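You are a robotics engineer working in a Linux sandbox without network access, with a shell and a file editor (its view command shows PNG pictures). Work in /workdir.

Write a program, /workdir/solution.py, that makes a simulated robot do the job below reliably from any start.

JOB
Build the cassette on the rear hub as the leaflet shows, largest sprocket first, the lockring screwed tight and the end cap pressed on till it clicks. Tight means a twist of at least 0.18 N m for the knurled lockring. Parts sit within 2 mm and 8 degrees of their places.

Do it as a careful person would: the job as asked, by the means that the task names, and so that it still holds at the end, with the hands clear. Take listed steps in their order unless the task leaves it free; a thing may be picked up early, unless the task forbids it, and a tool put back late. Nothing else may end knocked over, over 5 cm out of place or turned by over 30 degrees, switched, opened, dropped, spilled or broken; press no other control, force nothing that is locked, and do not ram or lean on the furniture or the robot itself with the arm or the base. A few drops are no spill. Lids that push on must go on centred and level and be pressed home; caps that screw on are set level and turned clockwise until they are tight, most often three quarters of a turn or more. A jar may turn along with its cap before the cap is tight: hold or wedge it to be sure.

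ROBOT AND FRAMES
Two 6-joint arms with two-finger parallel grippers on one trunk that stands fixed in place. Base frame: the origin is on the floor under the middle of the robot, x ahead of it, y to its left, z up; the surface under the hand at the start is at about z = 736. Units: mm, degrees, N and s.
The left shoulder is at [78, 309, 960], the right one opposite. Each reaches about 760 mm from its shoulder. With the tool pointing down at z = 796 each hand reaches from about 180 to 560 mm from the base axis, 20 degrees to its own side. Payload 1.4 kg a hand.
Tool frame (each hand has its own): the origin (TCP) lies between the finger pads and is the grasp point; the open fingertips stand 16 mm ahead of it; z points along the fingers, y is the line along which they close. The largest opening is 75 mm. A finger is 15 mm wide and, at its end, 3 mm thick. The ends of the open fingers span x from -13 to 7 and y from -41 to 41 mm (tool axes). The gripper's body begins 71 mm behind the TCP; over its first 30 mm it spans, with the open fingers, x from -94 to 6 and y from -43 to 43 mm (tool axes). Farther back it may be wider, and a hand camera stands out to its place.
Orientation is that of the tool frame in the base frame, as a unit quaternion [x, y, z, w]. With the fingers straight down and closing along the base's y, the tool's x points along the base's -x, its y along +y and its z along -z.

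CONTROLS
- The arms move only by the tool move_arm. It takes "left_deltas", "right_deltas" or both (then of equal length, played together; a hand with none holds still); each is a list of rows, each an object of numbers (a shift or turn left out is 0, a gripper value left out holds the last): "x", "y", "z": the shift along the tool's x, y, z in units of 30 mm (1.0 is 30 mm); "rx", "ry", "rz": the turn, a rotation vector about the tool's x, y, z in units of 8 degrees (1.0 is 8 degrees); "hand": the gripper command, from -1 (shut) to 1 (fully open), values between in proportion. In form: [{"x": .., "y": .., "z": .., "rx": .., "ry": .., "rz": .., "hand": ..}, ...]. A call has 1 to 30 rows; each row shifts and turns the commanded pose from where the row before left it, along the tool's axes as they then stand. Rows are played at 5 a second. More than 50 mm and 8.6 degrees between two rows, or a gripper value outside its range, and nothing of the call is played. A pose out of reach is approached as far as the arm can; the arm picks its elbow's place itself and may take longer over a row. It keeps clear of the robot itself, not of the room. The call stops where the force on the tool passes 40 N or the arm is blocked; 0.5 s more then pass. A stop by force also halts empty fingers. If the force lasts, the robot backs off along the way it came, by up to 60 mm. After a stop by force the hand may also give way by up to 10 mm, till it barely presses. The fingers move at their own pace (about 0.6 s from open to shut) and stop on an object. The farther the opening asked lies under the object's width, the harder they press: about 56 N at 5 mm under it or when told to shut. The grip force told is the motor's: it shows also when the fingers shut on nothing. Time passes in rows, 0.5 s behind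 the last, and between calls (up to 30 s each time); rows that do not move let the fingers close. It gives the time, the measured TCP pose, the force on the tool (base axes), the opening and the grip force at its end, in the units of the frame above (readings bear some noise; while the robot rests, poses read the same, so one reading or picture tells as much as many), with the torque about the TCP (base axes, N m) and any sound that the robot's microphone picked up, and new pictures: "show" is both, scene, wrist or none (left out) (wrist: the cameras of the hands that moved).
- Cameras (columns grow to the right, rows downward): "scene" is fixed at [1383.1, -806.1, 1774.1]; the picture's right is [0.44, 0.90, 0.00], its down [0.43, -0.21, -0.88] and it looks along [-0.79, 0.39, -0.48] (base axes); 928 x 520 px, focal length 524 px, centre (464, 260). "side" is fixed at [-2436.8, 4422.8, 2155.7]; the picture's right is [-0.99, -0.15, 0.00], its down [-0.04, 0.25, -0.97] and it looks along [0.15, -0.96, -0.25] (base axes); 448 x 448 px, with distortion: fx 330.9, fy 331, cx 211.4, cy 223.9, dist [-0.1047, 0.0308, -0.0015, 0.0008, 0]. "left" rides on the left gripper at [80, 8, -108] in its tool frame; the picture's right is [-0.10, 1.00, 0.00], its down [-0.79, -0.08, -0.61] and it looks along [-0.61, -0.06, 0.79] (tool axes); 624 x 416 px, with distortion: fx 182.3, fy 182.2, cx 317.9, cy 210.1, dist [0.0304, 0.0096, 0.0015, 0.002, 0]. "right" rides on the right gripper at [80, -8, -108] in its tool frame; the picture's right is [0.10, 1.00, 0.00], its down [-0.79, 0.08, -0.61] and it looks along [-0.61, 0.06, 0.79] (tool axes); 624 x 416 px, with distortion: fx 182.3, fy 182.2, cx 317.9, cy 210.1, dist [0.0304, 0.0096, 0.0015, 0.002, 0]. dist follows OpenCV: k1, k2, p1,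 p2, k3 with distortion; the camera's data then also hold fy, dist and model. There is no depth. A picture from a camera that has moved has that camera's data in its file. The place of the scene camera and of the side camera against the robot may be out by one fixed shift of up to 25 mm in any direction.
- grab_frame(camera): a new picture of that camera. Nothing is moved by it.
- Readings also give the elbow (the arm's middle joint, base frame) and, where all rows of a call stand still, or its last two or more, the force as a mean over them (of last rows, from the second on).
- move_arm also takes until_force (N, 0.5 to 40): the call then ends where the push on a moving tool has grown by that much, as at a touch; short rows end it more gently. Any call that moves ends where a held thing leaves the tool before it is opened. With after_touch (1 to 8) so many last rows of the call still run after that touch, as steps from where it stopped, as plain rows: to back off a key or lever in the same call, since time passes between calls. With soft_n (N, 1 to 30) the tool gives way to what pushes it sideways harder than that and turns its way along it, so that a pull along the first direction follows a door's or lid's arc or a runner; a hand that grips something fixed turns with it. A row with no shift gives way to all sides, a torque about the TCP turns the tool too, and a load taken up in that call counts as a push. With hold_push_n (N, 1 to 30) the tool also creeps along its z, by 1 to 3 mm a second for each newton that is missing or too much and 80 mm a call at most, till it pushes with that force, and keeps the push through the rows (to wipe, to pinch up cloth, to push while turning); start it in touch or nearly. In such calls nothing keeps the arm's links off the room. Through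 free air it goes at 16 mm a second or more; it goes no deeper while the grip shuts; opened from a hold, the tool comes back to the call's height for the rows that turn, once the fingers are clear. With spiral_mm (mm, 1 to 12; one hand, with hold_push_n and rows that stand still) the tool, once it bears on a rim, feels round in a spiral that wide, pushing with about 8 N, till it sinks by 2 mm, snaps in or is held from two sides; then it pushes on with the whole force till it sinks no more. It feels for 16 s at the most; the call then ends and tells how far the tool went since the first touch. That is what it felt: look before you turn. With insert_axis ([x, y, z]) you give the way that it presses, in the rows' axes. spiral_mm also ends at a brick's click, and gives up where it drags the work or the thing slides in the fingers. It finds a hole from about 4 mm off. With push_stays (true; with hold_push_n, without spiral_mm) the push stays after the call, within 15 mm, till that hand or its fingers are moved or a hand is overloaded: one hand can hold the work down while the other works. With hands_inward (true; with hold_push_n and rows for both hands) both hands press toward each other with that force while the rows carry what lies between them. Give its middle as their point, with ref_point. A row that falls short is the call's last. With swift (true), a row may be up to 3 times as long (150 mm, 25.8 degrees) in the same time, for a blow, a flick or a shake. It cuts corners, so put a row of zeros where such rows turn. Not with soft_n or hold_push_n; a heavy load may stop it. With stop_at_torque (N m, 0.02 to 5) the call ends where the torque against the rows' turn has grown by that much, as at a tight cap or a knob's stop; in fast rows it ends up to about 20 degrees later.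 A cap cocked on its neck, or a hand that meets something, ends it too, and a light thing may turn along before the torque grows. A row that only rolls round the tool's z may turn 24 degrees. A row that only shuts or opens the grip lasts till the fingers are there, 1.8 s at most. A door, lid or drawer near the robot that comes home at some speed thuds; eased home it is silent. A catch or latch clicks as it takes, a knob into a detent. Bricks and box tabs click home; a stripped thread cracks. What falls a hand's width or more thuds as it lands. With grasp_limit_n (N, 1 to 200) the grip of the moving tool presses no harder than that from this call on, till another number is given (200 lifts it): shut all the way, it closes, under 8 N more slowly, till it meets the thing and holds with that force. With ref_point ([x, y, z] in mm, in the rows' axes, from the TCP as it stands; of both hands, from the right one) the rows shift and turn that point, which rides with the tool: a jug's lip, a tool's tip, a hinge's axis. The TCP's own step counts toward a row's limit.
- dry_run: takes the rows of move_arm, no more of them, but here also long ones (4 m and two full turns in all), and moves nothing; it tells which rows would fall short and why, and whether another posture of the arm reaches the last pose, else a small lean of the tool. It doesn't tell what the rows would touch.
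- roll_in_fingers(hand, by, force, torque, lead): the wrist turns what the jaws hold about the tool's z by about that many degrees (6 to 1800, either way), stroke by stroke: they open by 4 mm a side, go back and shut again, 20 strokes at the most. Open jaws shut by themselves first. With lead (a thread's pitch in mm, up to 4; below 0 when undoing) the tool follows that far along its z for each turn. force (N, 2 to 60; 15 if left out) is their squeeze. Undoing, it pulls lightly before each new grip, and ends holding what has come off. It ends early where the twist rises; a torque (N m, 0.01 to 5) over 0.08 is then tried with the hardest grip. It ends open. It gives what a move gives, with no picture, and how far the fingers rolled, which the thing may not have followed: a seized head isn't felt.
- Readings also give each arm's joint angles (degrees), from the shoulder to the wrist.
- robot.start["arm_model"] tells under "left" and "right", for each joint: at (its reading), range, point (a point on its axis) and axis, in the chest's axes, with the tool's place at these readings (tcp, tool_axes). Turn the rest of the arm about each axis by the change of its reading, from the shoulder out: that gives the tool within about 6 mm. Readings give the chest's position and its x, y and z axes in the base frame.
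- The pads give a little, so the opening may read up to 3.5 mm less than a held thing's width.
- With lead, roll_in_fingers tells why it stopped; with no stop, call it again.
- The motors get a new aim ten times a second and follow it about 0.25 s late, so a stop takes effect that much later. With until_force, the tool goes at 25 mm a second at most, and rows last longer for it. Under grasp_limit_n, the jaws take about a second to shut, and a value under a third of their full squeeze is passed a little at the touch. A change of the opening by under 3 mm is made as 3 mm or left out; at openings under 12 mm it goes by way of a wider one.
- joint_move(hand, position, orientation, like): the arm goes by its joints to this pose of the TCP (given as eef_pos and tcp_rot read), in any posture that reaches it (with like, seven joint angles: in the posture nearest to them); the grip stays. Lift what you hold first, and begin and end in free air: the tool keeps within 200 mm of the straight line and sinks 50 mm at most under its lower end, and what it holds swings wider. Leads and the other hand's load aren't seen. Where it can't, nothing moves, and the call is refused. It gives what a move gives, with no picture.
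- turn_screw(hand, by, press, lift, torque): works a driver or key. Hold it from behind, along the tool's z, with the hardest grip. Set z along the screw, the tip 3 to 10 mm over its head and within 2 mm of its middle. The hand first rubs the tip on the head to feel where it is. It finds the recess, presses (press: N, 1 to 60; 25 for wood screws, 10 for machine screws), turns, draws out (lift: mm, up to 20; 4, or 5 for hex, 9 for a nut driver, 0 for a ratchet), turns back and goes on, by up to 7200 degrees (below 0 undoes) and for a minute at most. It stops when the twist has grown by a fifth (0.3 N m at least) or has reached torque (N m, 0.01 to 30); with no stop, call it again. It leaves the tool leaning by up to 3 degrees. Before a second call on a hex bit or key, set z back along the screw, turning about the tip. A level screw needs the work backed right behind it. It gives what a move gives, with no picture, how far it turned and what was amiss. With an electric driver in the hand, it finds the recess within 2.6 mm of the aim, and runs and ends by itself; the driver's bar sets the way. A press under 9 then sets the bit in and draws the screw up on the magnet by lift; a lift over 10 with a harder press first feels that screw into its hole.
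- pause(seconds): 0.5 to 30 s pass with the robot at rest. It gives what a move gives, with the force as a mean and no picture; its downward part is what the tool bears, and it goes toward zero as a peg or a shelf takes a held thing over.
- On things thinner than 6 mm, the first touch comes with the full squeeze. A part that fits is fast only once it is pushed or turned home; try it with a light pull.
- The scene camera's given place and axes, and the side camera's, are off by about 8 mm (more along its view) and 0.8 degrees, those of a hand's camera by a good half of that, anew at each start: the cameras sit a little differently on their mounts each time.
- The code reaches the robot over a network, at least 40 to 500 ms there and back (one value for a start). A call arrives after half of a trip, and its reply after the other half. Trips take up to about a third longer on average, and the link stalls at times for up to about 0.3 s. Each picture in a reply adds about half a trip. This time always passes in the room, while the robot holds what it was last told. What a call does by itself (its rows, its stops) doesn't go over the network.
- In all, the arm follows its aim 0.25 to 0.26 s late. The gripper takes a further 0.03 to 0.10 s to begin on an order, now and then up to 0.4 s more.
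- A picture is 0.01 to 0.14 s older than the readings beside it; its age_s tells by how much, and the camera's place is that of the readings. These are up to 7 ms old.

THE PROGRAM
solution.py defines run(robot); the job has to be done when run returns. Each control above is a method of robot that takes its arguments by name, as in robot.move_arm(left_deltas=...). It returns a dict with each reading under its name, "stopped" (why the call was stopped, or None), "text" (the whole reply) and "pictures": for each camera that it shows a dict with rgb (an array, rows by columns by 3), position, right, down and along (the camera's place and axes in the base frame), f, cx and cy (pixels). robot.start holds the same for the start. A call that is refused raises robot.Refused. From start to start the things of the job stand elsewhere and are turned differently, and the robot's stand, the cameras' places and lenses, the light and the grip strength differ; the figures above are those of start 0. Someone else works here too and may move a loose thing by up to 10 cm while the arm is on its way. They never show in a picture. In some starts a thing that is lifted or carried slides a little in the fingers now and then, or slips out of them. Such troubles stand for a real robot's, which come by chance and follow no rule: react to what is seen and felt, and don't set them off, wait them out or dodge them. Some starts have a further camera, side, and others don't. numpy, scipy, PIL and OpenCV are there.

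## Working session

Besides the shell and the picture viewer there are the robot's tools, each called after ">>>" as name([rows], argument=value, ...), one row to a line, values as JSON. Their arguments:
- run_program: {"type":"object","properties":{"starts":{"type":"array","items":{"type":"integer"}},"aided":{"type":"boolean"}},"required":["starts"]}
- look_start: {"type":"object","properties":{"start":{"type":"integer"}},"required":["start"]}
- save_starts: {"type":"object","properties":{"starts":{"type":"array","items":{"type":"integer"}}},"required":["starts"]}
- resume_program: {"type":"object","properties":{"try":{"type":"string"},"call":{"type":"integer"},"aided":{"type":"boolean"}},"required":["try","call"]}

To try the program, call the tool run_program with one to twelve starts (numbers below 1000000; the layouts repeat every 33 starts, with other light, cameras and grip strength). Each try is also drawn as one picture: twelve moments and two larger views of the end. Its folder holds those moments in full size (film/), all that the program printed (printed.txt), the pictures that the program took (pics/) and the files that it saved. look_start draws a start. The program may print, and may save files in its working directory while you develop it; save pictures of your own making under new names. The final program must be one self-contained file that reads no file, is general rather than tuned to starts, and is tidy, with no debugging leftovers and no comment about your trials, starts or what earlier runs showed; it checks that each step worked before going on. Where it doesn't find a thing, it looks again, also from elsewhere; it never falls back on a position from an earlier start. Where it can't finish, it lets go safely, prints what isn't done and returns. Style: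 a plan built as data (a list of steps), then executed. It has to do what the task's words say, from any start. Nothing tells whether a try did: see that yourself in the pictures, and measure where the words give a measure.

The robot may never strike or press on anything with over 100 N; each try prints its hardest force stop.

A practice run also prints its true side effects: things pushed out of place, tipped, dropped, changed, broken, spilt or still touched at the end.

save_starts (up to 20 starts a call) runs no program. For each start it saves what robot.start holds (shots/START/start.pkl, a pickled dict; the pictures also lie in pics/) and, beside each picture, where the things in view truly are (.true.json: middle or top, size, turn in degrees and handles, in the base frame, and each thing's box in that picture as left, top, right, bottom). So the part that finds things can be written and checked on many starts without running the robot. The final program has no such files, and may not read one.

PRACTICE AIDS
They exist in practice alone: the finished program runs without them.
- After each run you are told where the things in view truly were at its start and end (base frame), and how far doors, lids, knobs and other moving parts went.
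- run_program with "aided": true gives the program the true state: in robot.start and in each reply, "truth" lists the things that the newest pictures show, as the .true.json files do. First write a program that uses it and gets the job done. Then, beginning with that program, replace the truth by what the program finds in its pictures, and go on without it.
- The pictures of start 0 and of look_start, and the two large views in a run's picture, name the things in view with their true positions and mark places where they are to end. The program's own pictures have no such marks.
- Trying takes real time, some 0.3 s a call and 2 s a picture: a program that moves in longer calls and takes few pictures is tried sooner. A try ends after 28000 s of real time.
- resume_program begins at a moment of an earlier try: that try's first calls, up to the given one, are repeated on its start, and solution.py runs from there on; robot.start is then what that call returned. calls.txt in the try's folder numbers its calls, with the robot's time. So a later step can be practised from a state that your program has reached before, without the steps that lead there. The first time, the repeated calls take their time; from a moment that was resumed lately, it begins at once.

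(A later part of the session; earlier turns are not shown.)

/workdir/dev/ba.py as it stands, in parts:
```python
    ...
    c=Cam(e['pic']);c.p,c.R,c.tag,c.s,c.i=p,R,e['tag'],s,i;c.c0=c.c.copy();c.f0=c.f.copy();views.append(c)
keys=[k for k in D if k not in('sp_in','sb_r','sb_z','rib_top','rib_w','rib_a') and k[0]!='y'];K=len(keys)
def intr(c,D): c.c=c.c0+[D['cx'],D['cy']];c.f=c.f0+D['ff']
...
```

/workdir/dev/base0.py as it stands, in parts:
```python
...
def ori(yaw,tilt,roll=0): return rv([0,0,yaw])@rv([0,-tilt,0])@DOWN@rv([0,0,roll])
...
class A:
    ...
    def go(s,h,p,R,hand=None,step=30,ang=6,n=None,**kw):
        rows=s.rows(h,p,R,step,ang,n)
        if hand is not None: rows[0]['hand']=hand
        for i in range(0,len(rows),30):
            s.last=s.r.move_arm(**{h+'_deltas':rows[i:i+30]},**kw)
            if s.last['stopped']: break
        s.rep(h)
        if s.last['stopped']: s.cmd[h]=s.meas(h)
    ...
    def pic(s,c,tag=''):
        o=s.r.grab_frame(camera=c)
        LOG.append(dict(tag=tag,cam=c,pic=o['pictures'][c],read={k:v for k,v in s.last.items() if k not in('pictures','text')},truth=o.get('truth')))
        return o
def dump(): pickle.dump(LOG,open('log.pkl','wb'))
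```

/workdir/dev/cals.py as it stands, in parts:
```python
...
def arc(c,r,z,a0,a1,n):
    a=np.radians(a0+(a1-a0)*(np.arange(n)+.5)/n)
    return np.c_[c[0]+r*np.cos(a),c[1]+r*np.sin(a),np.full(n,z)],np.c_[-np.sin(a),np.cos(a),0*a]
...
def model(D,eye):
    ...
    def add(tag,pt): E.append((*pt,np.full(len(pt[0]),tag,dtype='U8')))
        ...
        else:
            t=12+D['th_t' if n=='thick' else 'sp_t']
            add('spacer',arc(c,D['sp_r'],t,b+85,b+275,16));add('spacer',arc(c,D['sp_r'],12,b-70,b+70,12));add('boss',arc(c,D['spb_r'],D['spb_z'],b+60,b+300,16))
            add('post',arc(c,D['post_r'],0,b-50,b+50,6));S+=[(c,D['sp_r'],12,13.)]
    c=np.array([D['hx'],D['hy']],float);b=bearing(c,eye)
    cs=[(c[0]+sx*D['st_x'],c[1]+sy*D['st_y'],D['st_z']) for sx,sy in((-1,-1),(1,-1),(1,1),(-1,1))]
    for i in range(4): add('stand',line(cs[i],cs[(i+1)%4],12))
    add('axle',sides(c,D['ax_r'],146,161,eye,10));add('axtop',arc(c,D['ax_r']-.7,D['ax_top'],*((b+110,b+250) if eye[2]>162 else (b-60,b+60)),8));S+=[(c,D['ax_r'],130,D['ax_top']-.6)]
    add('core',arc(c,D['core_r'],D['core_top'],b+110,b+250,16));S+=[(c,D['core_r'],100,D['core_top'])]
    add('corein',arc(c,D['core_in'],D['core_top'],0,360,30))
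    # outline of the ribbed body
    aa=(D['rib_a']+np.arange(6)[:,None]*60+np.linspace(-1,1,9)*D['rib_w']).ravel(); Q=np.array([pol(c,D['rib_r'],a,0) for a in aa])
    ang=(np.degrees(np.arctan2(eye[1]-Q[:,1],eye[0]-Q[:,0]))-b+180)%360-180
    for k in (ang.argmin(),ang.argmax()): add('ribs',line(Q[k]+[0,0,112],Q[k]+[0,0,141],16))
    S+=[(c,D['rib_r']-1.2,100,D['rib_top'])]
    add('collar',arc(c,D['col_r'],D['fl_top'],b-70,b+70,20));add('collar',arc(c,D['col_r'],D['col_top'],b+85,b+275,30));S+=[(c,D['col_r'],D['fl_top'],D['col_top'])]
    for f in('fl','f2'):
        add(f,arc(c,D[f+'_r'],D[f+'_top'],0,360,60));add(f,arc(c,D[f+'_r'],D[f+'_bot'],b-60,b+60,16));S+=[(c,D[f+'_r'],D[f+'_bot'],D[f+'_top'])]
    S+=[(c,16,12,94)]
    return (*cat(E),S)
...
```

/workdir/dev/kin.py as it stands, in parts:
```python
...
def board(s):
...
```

View /workdir/v/b.png

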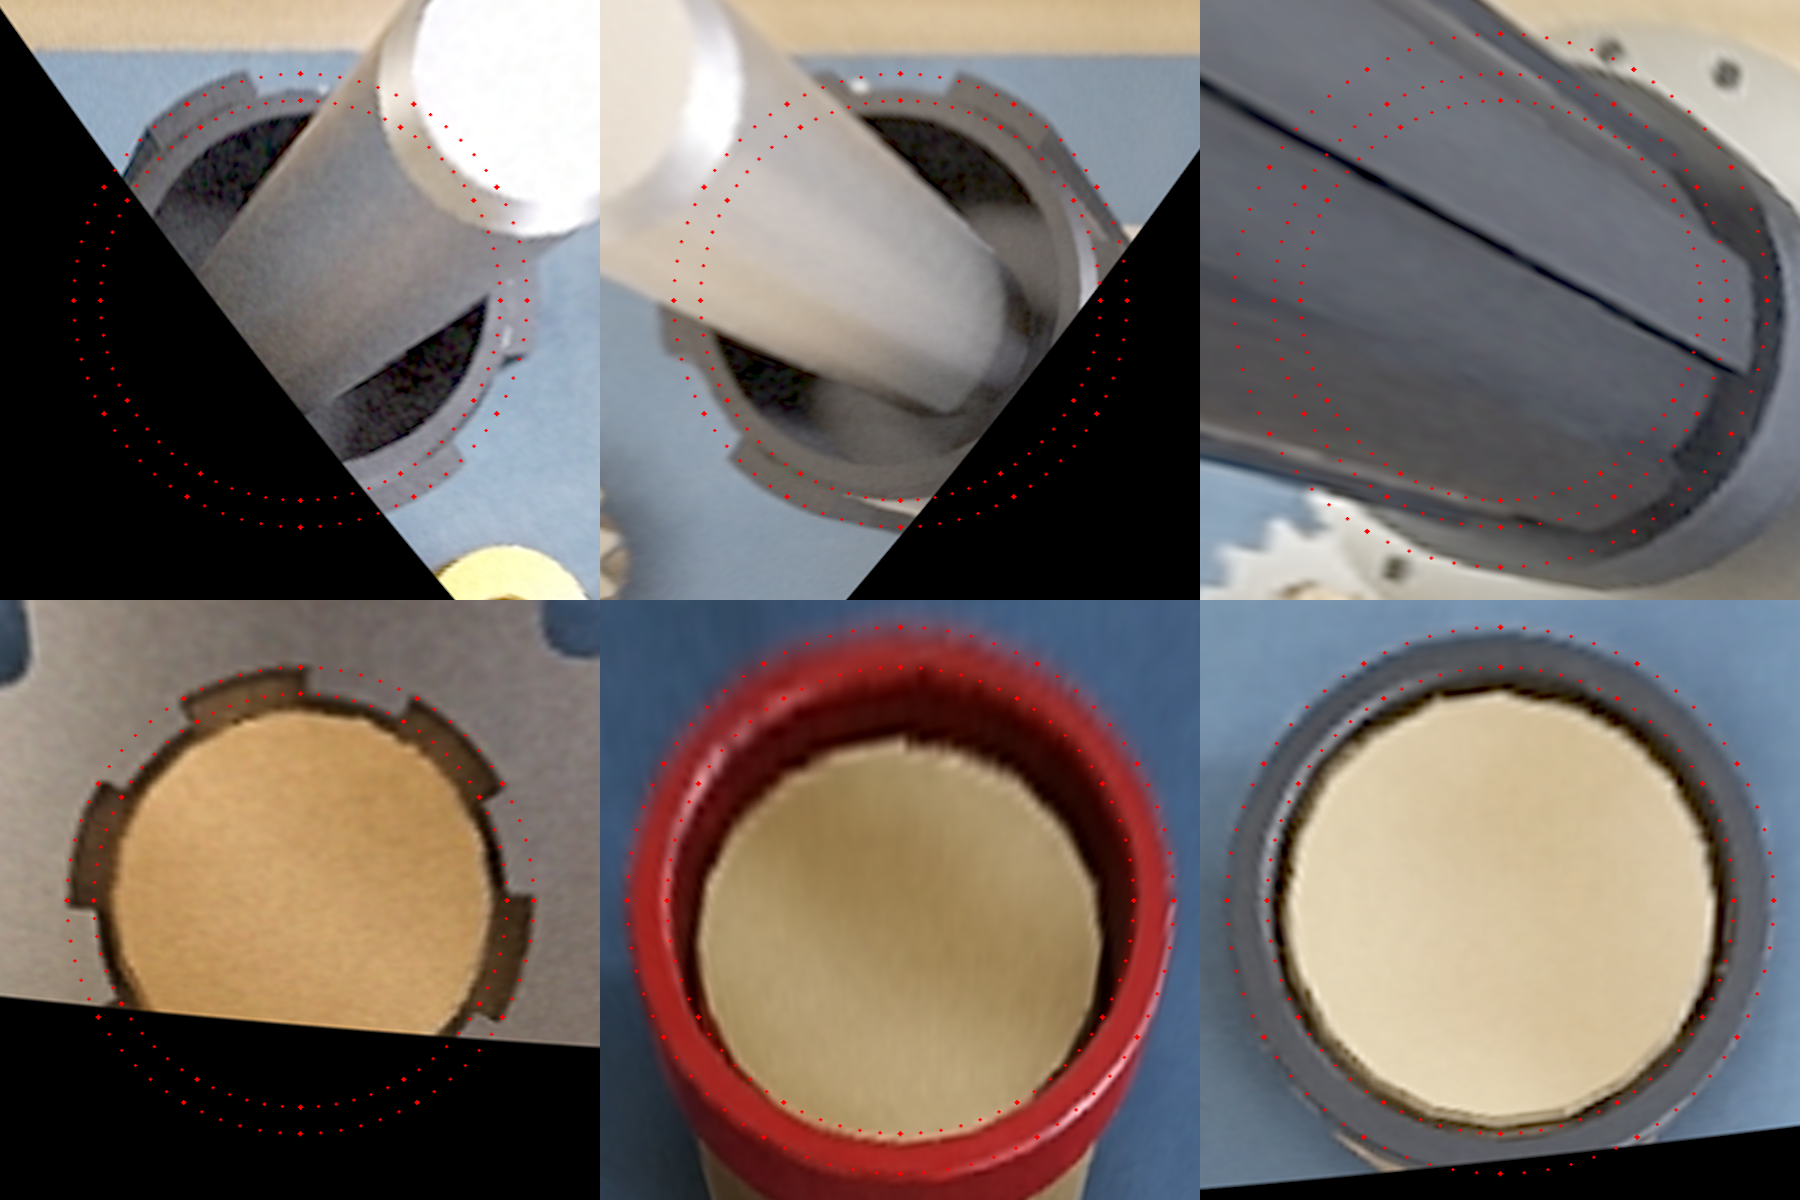

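```bash
cd /workdir/dev && export OMP_NUM_THREADS=1 OPENBLAS_NUM_THREADS=1 && python3 - <<'E'
import json
D=json.load(open('D.json'))
D.update(rib_w=15,rib_a=30,col_r=19.5,col_top=107,col_bot=102,fl_r=29,fl_top=102,fl_near=101,fl_bot=97,f2_top=52,f2_near=51.5,f2_bot=47,cy=0,cx=0,ff=0,sp_t=2.4,root=-3.5,rw=2.9,rib_top=142)
json.dump(D,open('D.json','w'))
s=open('cals.py').read()
s=s.replace("arc(c,D['col_r'],D['fl_top'],b-70","arc(c,D['col_r'],D['col_bot'],b-70").replace("add(f,arc(c,D[f+'_r'],D[f+'_top'],0,360,60));","add(f,arc(c,D[f+'_r'],D[f+'_top'],b+75,b+285,40));add(f+'n',arc(c,D[f+'_r'],D[f+'_near'],b-45,b+45,10));").replace("add(f,arc(c,D[f+'_r'],D[f+'_bot'],b-60,b+60,16))","add(f+'b',arc(c,D[f+'_r'],D[f+'_bot'],b-55,b+55,16))").replace("D[f+'_bot'],D[f+'_top'])]","D[f+'_bot'],D[f+'_near'])]").replace("(c,D['col_r'],D['fl_top'],D['col_top'])","(c,D['col_r'],D['col_bot'],D['col_top'])")
s=s.replace("add('core',arc(c,D['core_r'],D['core_top'],b+110,b+250,16));","""
    for k in range(12):
        if abs((30*k-b)%360-180)<70: add('core',arc(c,*((D['rib_r'],D['rib_top']) if k%2 else (D['core_r'],D['core_top']-.4)),30*k-10,30*k+10,4))
    """)
open('cals.py','w').write(s)
E
sed -i "s/'sb_z','rib_top',/'sb_z','root',/" ba.py
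time python3 ba.py "[1,1,1,.8,.7,.6,.5,.5]"
```

```text
lock:0.77/0.36 tips:0.76/0.34 spacer:0.64/0.42 cap:0.79/0.30 axtop:0.77/0.32 post:0.83/0.24 board:0.83/0.23 corein:0.69/0.38 boss:0.81/0.28 stand:0.68/0.43 axle:0.78/0.33 ribs:0.77/0.32 flb:0.59/0.41 core:0.72/0.38 collar:0.65/0.38 f2:0.84/0.27 teeth:0.79/0.29 fl:0.80/0.26 fln:0.74/0.33 f2n:0.67/0.41 f2b:0.66/0.58 nside:0.85/0.21 notch:0.85/0.20 bore:0.84/0.22
bx0=-159.47 bx1=138.95 by=348.83 post_r=19.06 sp_r=20.51 sp_t=1.91 th_t=4.42 spb_r=15.77 spb_z=14.34 st_z=19.74 st_x=41.26 st_y=59.01 tip=0.38 tw=1.30 rw=2.90 s_t=1.70 lk_r=19.35 lk_top=20.94 lk_bot=12.94 lk_in=8.50 cap_r=10.30 cap_top=20.23 cap_bot=8.14 ax_r=7.50 ax_top=162.41 core_r=14.91 core_top=143.04 core_in=12.83 rib_r=17.15 rib_top=142.38 col_r=19.55 col_top=108.45 fl_r=28.94 fl_top=102.99 fl_bot=99.50 f2_r=27.95 f2_top=52.08 f2_bot=50.20 hx=-0.02 hy=0.02 cx=0.06 cy=-0.40 ff=-0.10 bore=15.48 notch=17.49 nw=16.66 na=-0.14 col_bot=103.12 fl_near=99.75 f2_near=51.16
real	1m25.249s
user	1m24.644s
sys	0m0.296s
```

View /workdir/v/a.png

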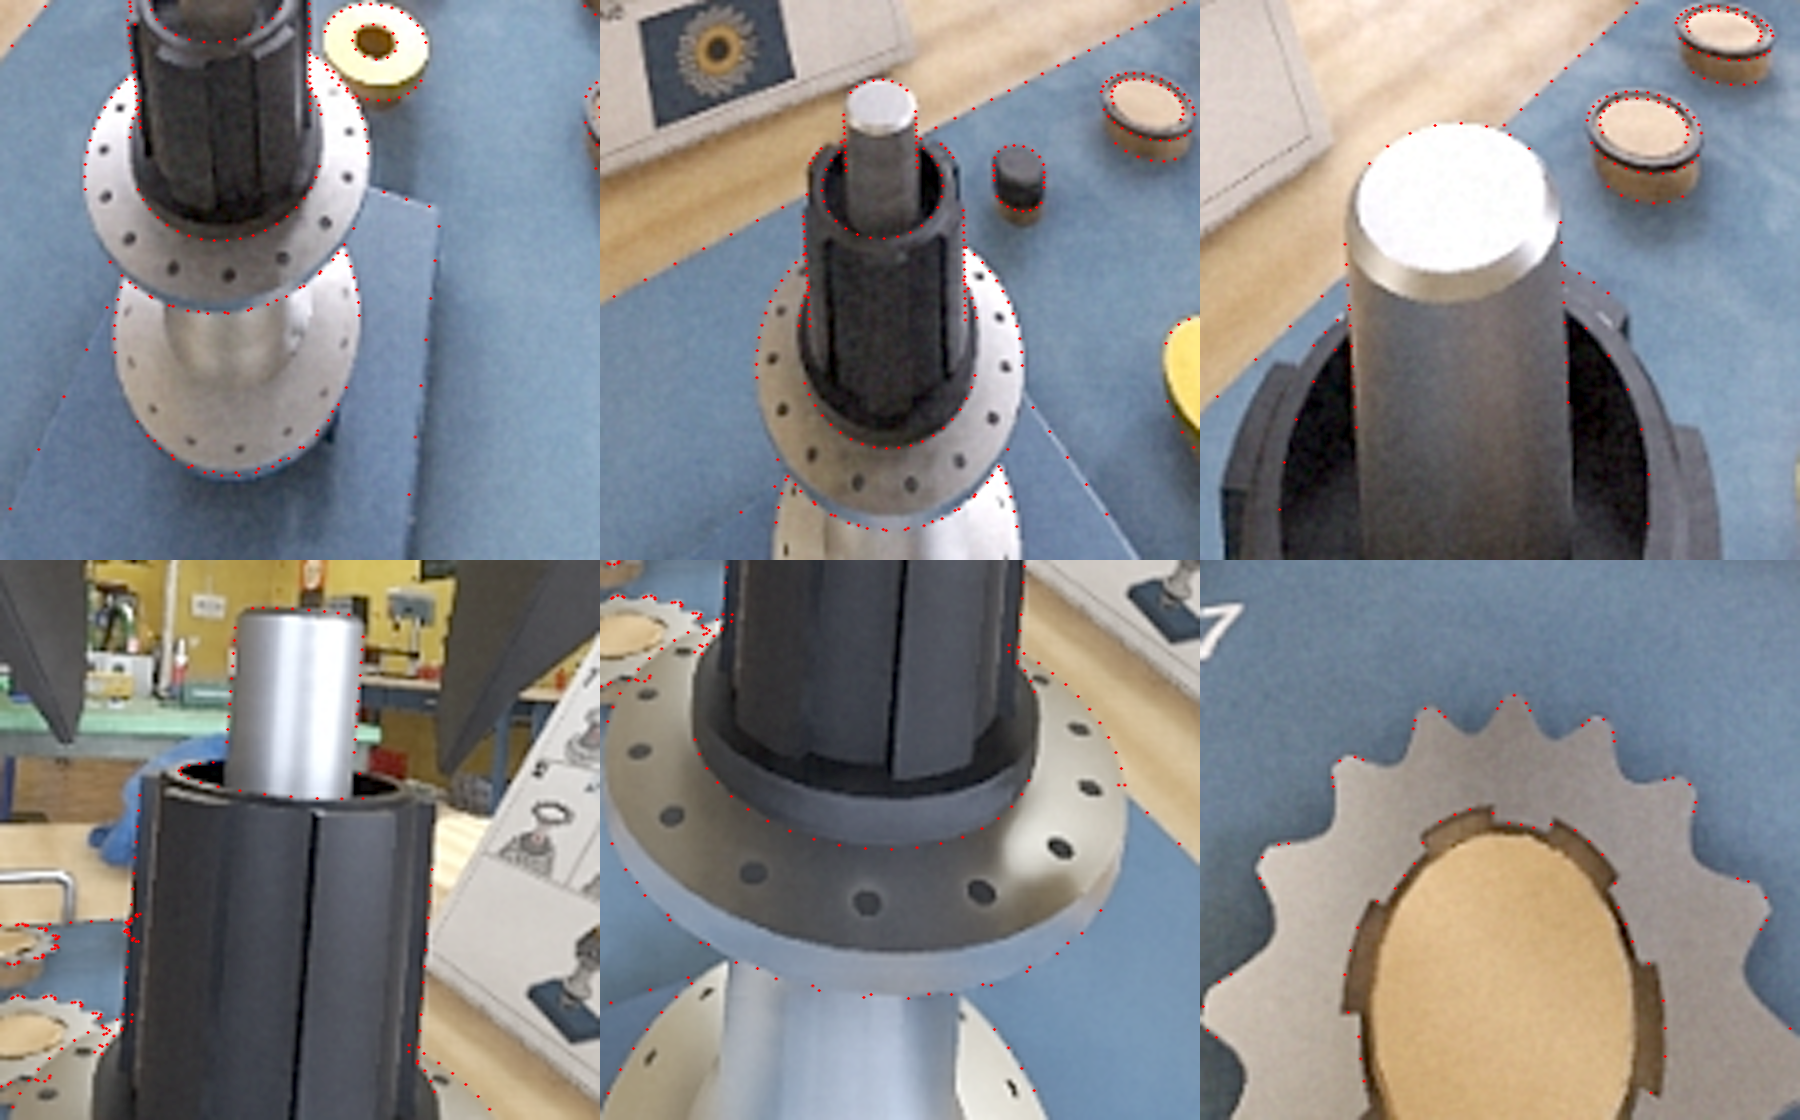

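```bash
cd /workdir && python3 - <<'E'
import json,numpy as np
d={}
for s in range(33):
    T=json.load(open(f'/workdir/shots/{s}/pics/000_scene.true.json'))['things']
    z0=T[0]['foot_top_z'][0]
    for t in T: d.setdefault(t['name'],[]).append((t['foot_top_z'][0]-z0+12,t['centre'][2]-z0+12,t['foot_top_z'][1]-z0+12))
for k,v in d.items(): print(k,np.mean(v,0).round(2))
E
cat > solution.py <<'E'
import sys; sys.path.insert(0,'/workdir/dev')
from kin import *
import re
def run(robot):
    s=int(re.search(r'start(\d+)',os.getcwd()).group(1))
    o,Rb,yb=board(s); a=A(robot); h='left'
    a.go('right',[260,-380,1000],ori(0,10))
    R=ori(yb,15)
    a.go(h,o+Rb@[-65,40,230],R,hand=-1)
    a.go(h,o+Rb@[-65,40,230],ori(yb,38)); R=ori(yb,38)
    a.go(h,o+Rb@[-100,45,230],R)
    a.go(h,o+Rb@[-100,45,30],R,step=12); a.pic(h,'before')
    a.go(h,o+Rb@[-40,45,30],R,step=3,until_force=16); a.pic(h,'pushed')
    a.go(h,a.cmd[h][0]+Rb@[-30,0,0],R); a.pic(h,'after')
    dump()
E
```

```text
thick spacer [12.   14.36 16.61]
seventeen tooth sprocket [12.   13.   13.85]
thin spacer [12.   13.7  15.27]
sixteen tooth sprocket [12.   13.   13.85]
fifteen tooth sprocket [12.   13.   13.85]
fourteen tooth sprocket [12.   13.   13.85]
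thirteen tooth sprocket [12.   13.   13.85]
twelve tooth sprocket [12.   13.   13.85]
eleven tooth sprocket [12.   13.   13.85]
knurled lockring [ 8.   14.61 21.  ]
axle end cap [ 8.   14.76 21.61]
freehub stand [  0.  81. 162.]
```

>>> run_program(starts=[31], aided=true)

```text
start 31: the program ran to its end; ended at 18 s after 10 calls; force stops 0; side effects: none; picture: runs/008_start31/film.png
truly, at the start (base frame, mm): thick spacer middle [453.0, -141.0, 774.0], turned -94.0 degrees; seventeen tooth sprocket middle [587.0, 336.0, 773.0], turned -63.0 degrees; thin spacer middle [363.0, -55.0, 773.0], turned -94.0 degrees; sixteen tooth sprocket middle [396.0, 349.0, 773.0], turned -86.0 degrees; thin spacer middle [358.0, -135.0, 773.0], turned -94.0 degrees; fifteen tooth sprocket middle [486.0, 253.0, 773.0], turned -109.0 degrees; thin spacer middle [353.0, -214.0, 773.0], turned -94.0 degrees; fourteen tooth sprocket middle [384.0, 169.0, 773.0], turned -132.0 degrees; thin spacer middle [447.0, -221.0, 773.0], turned -94.0 degrees; thirteen tooth sprocket middle [575.0, 156.0, 773.0], turned -155.0 degrees; thin spacer middle [542.0, -227.0, 773.0], turned -94.0 degrees; twelve tooth sprocket middle [492.0, 342.0, 773.0], turned -178.0 degrees; thin spacer middle [548.0, -147.0, 773.0], turned -94.0 degrees; eleven tooth sprocket middle [390.0, 259.0, 773.0], turned 159.0 degrees; knurled lockring middle [458.0, -61.0, 774.0], turned -4.0 degrees; axle end cap middle [553.0, -68.0, 774.0], turned -4.0 degrees
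truly, at the end (base frame, mm): thick spacer middle [453.0, -141.0, 774.0], turned -94.0 degrees; seventeen tooth sprocket middle [587.0, 336.0, 773.0], turned -63.0 degrees; thin spacer middle [363.0, -55.0, 773.0], turned -94.0 degrees; sixteen tooth sprocket middle [396.0, 349.0, 773.0], turned -86.0 degrees; thin spacer middle [358.0, -135.0, 773.0], turned -94.0 degrees; fifteen tooth sprocket middle [486.0, 253.0, 773.0], turned -109.0 degrees; thin spacer middle [353.0, -214.0, 773.0], turned -94.0 degrees; fourteen tooth sprocket middle [384.0, 169.0, 773.0], turned -132.0 degrees; thin spacer middle [447.0, -221.0, 773.0], turned -94.0 degrees; thirteen tooth sprocket middle [575.0, 156.0, 773.0], turned -155.0 degrees; thin spacer middle [542.0, -227.0, 773.0], turned -94.0 degrees; twelve tooth sprocket middle [492.0, 342.0, 773.0], turned -178.0 degrees; thin spacer middle [548.0, -147.0, 773.0], turned -94.0 degrees; eleven tooth sprocket middle [390.0, 259.0, 773.0], turned 159.0 degrees; knurled lockring middle [458.0, -61.0, 774.0], turned -4.0 degrees; axle end cap middle [553.0, -68.0, 774.0], turned -4.0 degrees
 right t 1.3 cmd [ 260. -380. 1000.] err [ 0.6 -1.5 -2.3] [-0.03  0.24  0.34] F [2.8, -2.1, 1.9] [-0.02, 0.03, 0.05] gap 75.0 0.1 q [-20.6, -11.4, 0.0, 109.9, 72.4, 86.7, -20.7] None
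 left t 3.3 cmd [413.91  97.07 989.57] err [ 2.59 -0.37  0.73] [-0.06  0.4   0.07] F [-4.9, 3.0, -2.9] [-0.02, 0.01, 0.05] gap 0.0 40.0 q [29.6, 28.3, 0.0, 65.9, 72.6, 96.2, 25.1] None
 left t 4.9 cmd [413.91  97.07 989.57] err [ 0.39  0.53 -0.27] [-0.24  0.3   0.06] F [3.6, -2.4, 1.7] [-0.01, 0.09, -0.01] gap 0.0 39.5 q [34.5, 7.8, 0.0, 98.7, 39.8, 108.0, 25.2] None
 left t 6.1 cmd [379.34 104.44 989.57] err [ 0.66 -0.34  0.23] [-0.24  0.16 -0.31] F [3.6, -1.3, 2.0] [-0.01, -0.01, -0.07] gap 0.0 40.0 q [37.0, 0.8, 0.0, 106.2, 39.7, 109.3, 27.1] None
 left t 10.3 cmd [379.34 104.44 789.57] err [-2.34  0.16  0.63] [-0.17  0.3  -0.16] F [-0.3, -0.1, 1.5] [0.0, 0.04, -0.02] gap 0.0 40.3 q [37.3, 21.0, 0.0, 133.7, -7.8, 109.5, 27.4] None
 left t 15.5 cmd [439.2  100.36 789.57] err [-11.2    1.14   0.93] [ 0.24  0.51 -0.27] F [-0.3, -1.2, 3.2] [0.07, 0.03, 0.01] gap 0.0 39.9 q [32.7, 27.9, 0.0, 122.2, -4.0, 107.0, 23.3] stopped in row 20 (left hand): the force on the tool changed by as much as was asked; the commanded pose now lies on the row's line, as far along as the tool got
 left t 17.2 cmd [398.07 103.54 790.5 ] err [ 0.23 -0.04 -2.8 ] [ 0.09  0.29 -0.19] F [2.7, -1.5, -1.6] [0.0, 0.04, -0.01] gap 0.0 39.7 q [35.3, 24.3, 0.0, 129.2, -7.0, 108.6, 25.5] None
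```

```bash
cd /workdir; ls; ls dev runs; wc -l dev/*.py; cat dev/base0.py dev/kin.py
```

```text
dev
pics
runs
shots
solution.py
start0
v
dev:
D.json
__pycache__
ba.py
base0.py
calf.py
cals.py
e1.py
kin.py
kin0.py
lm.py
mont.py
pl.py
reach.py
t1.py
t2.py
t3.py
views.pkl
vis0.py
vis1.py

runs:
003_start5
004_start5
005_start27
005_start31
006_start5
007_start4
008_start31
   30 dev/ba.py
   40 dev/base0.py
   46 dev/calf.py
  104 dev/cals.py
   32 dev/e1.py
   38 dev/kin.py
   26 dev/kin0.py
   13 dev/lm.py
   15 dev/mont.py
   15 dev/pl.py
   10 dev/reach.py
   10 dev/t1.py
   11 dev/t2.py
   11 dev/t3.py
   43 dev/vis0.py
   39 dev/vis1.py
  483 total
import numpy as np, pickle, os, time, cv2
from scipy.spatial.transform import Rotation as Rot
np.set_printoptions(precision=2,suppress=True,linewidth=200)
def rv(v): return Rot.from_rotvec(np.radians(np.asarray(v,float))).as_matrix()
def vec(R): return np.degrees(Rot.from_matrix(R).as_rotvec())
DOWN=np.diag([-1.,1.,-1.])
def ori(yaw,tilt,roll=0): return rv([0,0,yaw])@rv([0,-tilt,0])@DOWN@rv([0,0,roll])
SH={'left':np.array([60.,300.,960.]),'right':np.array([60.,-300.,960.])}
def az(h,p): d=np.asarray(p)-SH[h]; return np.degrees(np.arctan2(d[1],d[0]))
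CAM={'left':np.array([80.8,8,-107.5]),'right':np.array([79.7,-8.5,-108.1])}
LOG=[]
class A:
    def __init__(s,robot):
        s.r=robot; s.last=robot.start; s.cmd={h:s.meas(h) for h in SH}
    def meas(s,h): return np.array(s.last[h+'_eef_pos'],float),Rot.from_quat(s.last[h+'_tcp_rot']).as_matrix()
    def rows(s,h,p,R,step=30,ang=6,n=None):
        p0,R0=s.cmd[h]; p=np.asarray(p,float); w=vec(R0.T@R)
        n=n or int(max(1,np.ceil(np.linalg.norm(p-p0)/step),np.ceil(np.linalg.norm(w)/ang)))
        out=[]
        for i in range(n):
            Ri=R0@rv(w*i/n); d=Ri.T@(p-p0)/n/30; t=w/n/8
            out.append(dict(x=d[0],y=d[1],z=d[2],rx=t[0],ry=t[1],rz=t[2]))
        s.cmd[h]=(p,R)
        return [{k:float(v) for k,v in r.items()} for r in out]
    def go(s,h,p,R,hand=None,step=30,ang=6,n=None,**kw):
        rows=s.rows(h,p,R,step,ang,n)
        if hand is not None: rows[0]['hand']=hand
        for i in range(0,len(rows),30):
            s.last=s.r.move_arm(**{h+'_deltas':rows[i:i+30]},**kw)
            if s.last['stopped']: break
        s.rep(h)
        if s.last['stopped']: s.cmd[h]=s.meas(h)
    def rep(s,h,tag=''):
        p,R=s.meas(h); L=s.last
        print(tag,h,'t',L['time'],'cmd',s.cmd[h][0],'err',p-s.cmd[h][0],vec(R@s.cmd[h][1].T),'F',L[h+'_ft_force'],L[h+'_moment'],'gap',L[h+'_finger_gap'],L[h+'_grip_force'],'q',L[h+'_joint angles'],L['stopped'])
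    def pic(s,c,tag=''):
        o=s.r.grab_frame(camera=c)
        LOG.append(dict(tag=tag,cam=c,pic=o['pictures'][c],read={k:v for k,v in s.last.items() if k not in('pictures','text')},truth=o.get('truth')))
        return o
def dump(): pickle.dump(LOG,open('log.pkl','wb'))
import numpy as np, json
from base0 import *
# own joint convention: all about +z / +y / +x / +z at the reference posture
PT=np.array([[0,0,0],[20,0,0],[20,0,264],[265,0,324],[304.5,0,250],[265,0,214.7]],float)
AX=np.array([[0,0,1],[0,1,0],[0,1,0],[0,1,0],[-1,0,0],[0,0,-1]],float)
TCP=np.array([221,0,83.7]); Q0=np.array([0,0,90,90,90,0.])
LO=np.array([-148,-88,2,-88,2,-118.]);HI=np.array([148,118,175,88,178,118.])
SG={'right':np.ones(6),'left':np.array([-1,1,1,1,-1,-1.])}
def rod(a,t):
    K=np.array([[0,-a[2],a[1]],[a[2],0,-a[0]],[-a[1],a[0],0]]); return np.eye(3)+np.sin(t)*K+(1-np.cos(t))*K@K
def fk(h,q,jac=False):
    R=np.eye(3);t=SH[h].copy();ps=[];ax=[]
    for i in range(6):
        a=AX[i]*SG[h][i]; ps.append(R@PT[i]+t); ax.append(R@a)
        r=rod(a,np.radians(q[i]-Q0[i])); t=t+R@(PT[i]-r@PT[i]); R=R@r
    p=R@TCP+t
    if not jac: return p,R@DOWN
    ax=np.array(ax);J=np.vstack([np.cross(ax,p-np.array(ps)).T*np.pi/180,ax.T])
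    return p,R@DOWN,J
def ik(h,p,R,q=None):
    q=np.array([SG[h][0]*az(h,p),35,70,45,90,0.]) if q is None else np.array(q,float)
    for i in range(60):
        p1,R1,J=fk(h,q,True); e=np.r_[p-p1,vec(R@R1.T)]
        if np.abs(e).max()<1e-3: return q
        W=np.array([1,1,1,4,4,4.]);Jw=J*W[:,None]
        d=np.linalg.solve(Jw.T@Jw+0.01*np.eye(6),Jw.T@(e*W)); q=q+d*min(1,15/np.abs(d).max()); q[2]=max(q[2],15)
    return None
def jq(L,h): return np.delete(np.array(L[h+'_joint angles'],float),2)
PARTS={'thick':(-10,-195),'17':(92,290),'16':(-100,290),'15':(-4,200),'14':(-100,110),'13':(92,110),'12':(-4,290),'11':(-100,200),'lock':(-10,-115),'cap':(85,-115),'s1':(-105,-115),'s2':(-105,-195),'s3':(-105,-275),'s4':(-10,-275),'s5':(85,-275),'s6':(85,-195)}
NM={'thick':'thick','seven':'17','sixte':'16','fifte':'15','fourt':'14','thirt':'13','twelv':'12','eleve':'11','knurl':'lock','axle ':'cap'}
def board(s):
    T=json.load(open(f'/workdir/shots/{s%33}/pics/000_scene.true.json'))['things']
    a=np.array([PARTS[NM[t['name'][:5]]] for t in T if t['name'][:5] in NM],float);b=np.array([t['centre'][:2] for t in T if t['name'][:5] in NM])
    ac=a-a.mean(0);bc=b-b.mean(0); y=np.degrees(np.arctan2((ac[:,0]*bc[:,1]-ac[:,1]*bc[:,0]).sum(),(ac*bc).sum()))
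    R=rv([0,0,y]); o=b.mean(0)-R[:2,:2]@a.mean(0)
    off={'thick':2.25,'thin ':1.5,'seven':0.9,'knurl':2.6,'axle ':2.9}
    z=np.mean([np.mean([t['centre'][2]-off[k] for t in T if t['name'][:5]==k]) for k in off])-12
    return np.r_[o,z],R,y
```

```bash
cd /workdir; cat dev/vis0.py dev/vis1.py
```

```text
from kin import *
from scipy.optimize import least_squares
from scipy import ndimage
class Cam:
    def __init__(s,pic):
        s.rgb=pic['rgb']; s.f=np.array([pic['f'],pic['fy']]); s.c=np.array([pic['cx'],pic['cy']])-0.5; s.k=pic['dist']
        s.R=Rot.from_matrix(np.array([pic['right'],pic['down'],pic['along']]).T).as_matrix(); s.p=np.array(pic['position'],float)
    def px(s,Q):
        z=np.maximum(Q[...,2],1e-3);x=np.clip(Q[...,0]/z,-4,4);y=np.clip(Q[...,1]/z,-4,4);r=x*x+y*y;k1,k2,p1,p2,k3=s.k
        g=1+r*(k1+r*(k2+r*k3))
        return np.stack([x*g+2*p1*x*y+p2*(r+2*x*x),y*g+p1*(r+2*y*y)+2*p2*x*y],-1)*s.f+s.c
    def proj(s,P): return s.px((P-s.p)@s.R)
def rect(c,im,x0,x1,y0,y1,z,res):
    X,Y=np.meshgrid(np.arange(x1,x0,-res),np.arange(y1,y0,-res),indexing='ij')
    P=np.stack([X,Y,X*0+z],-1);uv=c.proj(P).astype(np.float32)
    return cv2.remap(im,uv[...,0],uv[...,1],cv2.INTER_CUBIC),P,uv
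def pnp(c,P,uv,w=1):
    R0,p0=c.R.copy(),c.p.copy()
    def f(x):
        c.R=rv(x[3:])@R0;c.p=p0+x[:3]
        return np.r_[(c.proj(P)-uv).ravel(),x[:3]/40*w,x[3:]/8*w]
    x=least_squares(f,np.zeros(6),loss='soft_l1').x; return np.abs(f(x)[:-6]).mean()
def blobs(c,z):
    im=np.log(cv2.GaussianBlur(c.rgb.astype(np.float32),(0,0),.7)+12); warm=np.clip(im[...,0]-im[...,2],-.6,.3)
    I,P,uv=rect(c,warm,-260,260,-480,480,z,2.)
    D=ndimage.gaussian_filter(I,5)-ndimage.gaussian_filter(I,15)
    pk=(D==ndimage.maximum_filter(D,21))&(D>.08)
    return P[pk],uv[pk]
M=np.array([np.r_[v,14] for v in PARTS.values()],float)
def coarse(c):
    P,uv=blobs(c,14); best=None
    for i in range(len(P)):
        for j in range(16):
            t=P[i]-M[j]
            if np.linalg.norm(t)>45: continue
            d=np.linalg.norm(P[:,None]-t-M[None],axis=2); sc=np.exp(-(d.min(0)/20)**2).sum()
            if best is None or sc>best[0]: best=(sc,d)
    d=best[1]; m=d.min(0)<22; k=d.argmin(0)
    for it in range(3):
        e=pnp(c,M[m],uv[k[m]]); P,uv=blobs(c,14); d=np.linalg.norm(P[:,None]-M[None],axis=2); m=d.min(0)<12; k=d.argmin(0)
    return m.sum(),e
def toboard(c,s):
    o,R,y=board(s); c.R=R.T@c.R; c.p=R.T@(c.p-o); return c
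from vis0 import *
def prep(c):
    if not hasattr(c,'im'): c.im=cv2.GaussianBlur(c.rgb.astype(np.float32),(0,0),.6)
    return c.im
def measure(c,P,T,reach,K=4,warm=None):
    """edge candidates along each point's normal: offsets (n,K), weights (n,K)"""
    uv=c.proj(P); t=c.proj(P+.2*T)-uv; t/=np.linalg.norm(t,axis=1,keepdims=True)+1e-9; n=np.c_[t[:,1],-t[:,0]]
    s=np.arange(-reach-1,reach+1.01,.5); im=prep(c); prof=0
    for k in (-.8,0,.8):
        g=(uv[:,None]+n[:,None]*s[None,:,None]+k*t[:,None]).astype(np.float32)
        prof=prof+cv2.remap(im,g[...,0],g[...,1],cv2.INTER_CUBIC,borderMode=cv2.BORDER_REPLICATE)/3
    d=prof[:,2:]-prof[:,:-2]; l=d.mean(2); g=np.sqrt(l*l+1.5*((d-l[...,None])**2).sum(2))
    a,b,e=g[:,:-2],g[:,1:-1],g[:,2:]; pk=(b>a)&(b>=e)
    off=s[2:-2]+.25*(a-e)/np.minimum(a-2*b+e,-1e-6)
    w=np.where(pk,b,0); i=np.argsort(-w,1)[:,:K]; w=np.take_along_axis(w,i,1); off=np.take_along_axis(off,i,1)
    w=np.clip((w-2)/10,0,1)*w/(w[:,:1]+1e-6)
    return uv,n,np.where(w>0,off,99),w
def assign(off,w,cur,sig):
    l=w*np.exp(-.5*((off-cur[:,None])/sig)**2); r=l/(l.sum(1,keepdims=True)+.15); W=r.sum(1)
    return (r*off).sum(1)/(W+1e-9),W
def inside(c,P,m=6):
    Q=(P-c.p)@c.R; uv=c.px(Q); return (Q[:,2]>20)&(uv[:,0]>m)&(uv[:,0]<623-m)&(uv[:,1]>m)&(uv[:,1]<415-m)
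def line(a,b,n):
    a=np.asarray(a,float);b=np.asarray(b,float);u=(np.arange(n)+.5)/n
    return a+(b-a)*u[:,None],np.tile((b-a)/np.linalg.norm(b-a),(n,1))
def cat(L): return [np.concatenate(x) for x in zip(*L)]
def ray(c,uv):
    K=np.array([[c.f[0],0,c.c[0]],[0,c.f[1],c.c[1]],[0,0,1]])
    x=cv2.undistortPointsIter(np.array(uv,float).reshape(-1,1,2),K,np.array(c.k),None,None,(3,50,1e-9))[:,0]
    return np.c_[x,np.ones(len(x))]@c.R.T
def totool(c,read,h):
    R=Rot.from_quat(read[h+'_tcp_rot']).as_matrix(); c.R=R.T@c.R; c.p=R.T@(c.p-read[h+'_eef_pos']); return c
def draw(c,sets,sc=3,crop=(0,0,624,416),g=.7):
    im=c.rgb[::-1,::-1,::-1][crop[1]:crop[3],crop[0]:crop[2]]
    im=cv2.resize(im,None,fx=sc,fy=sc,interpolation=cv2.INTER_CUBIC); im=(255*(im/255.)**g).astype(np.uint8)
    for uv,col in sets:
        for u in ((np.array([623,415])-uv-crop[:2]+.5)*sc-.5):
            if np.abs(u).max()<5000: cv2.circle(im,(int(u[0]*8),int(u[1]*8)),7,col,-1,cv2.LINE_AA,3)
    return im
```

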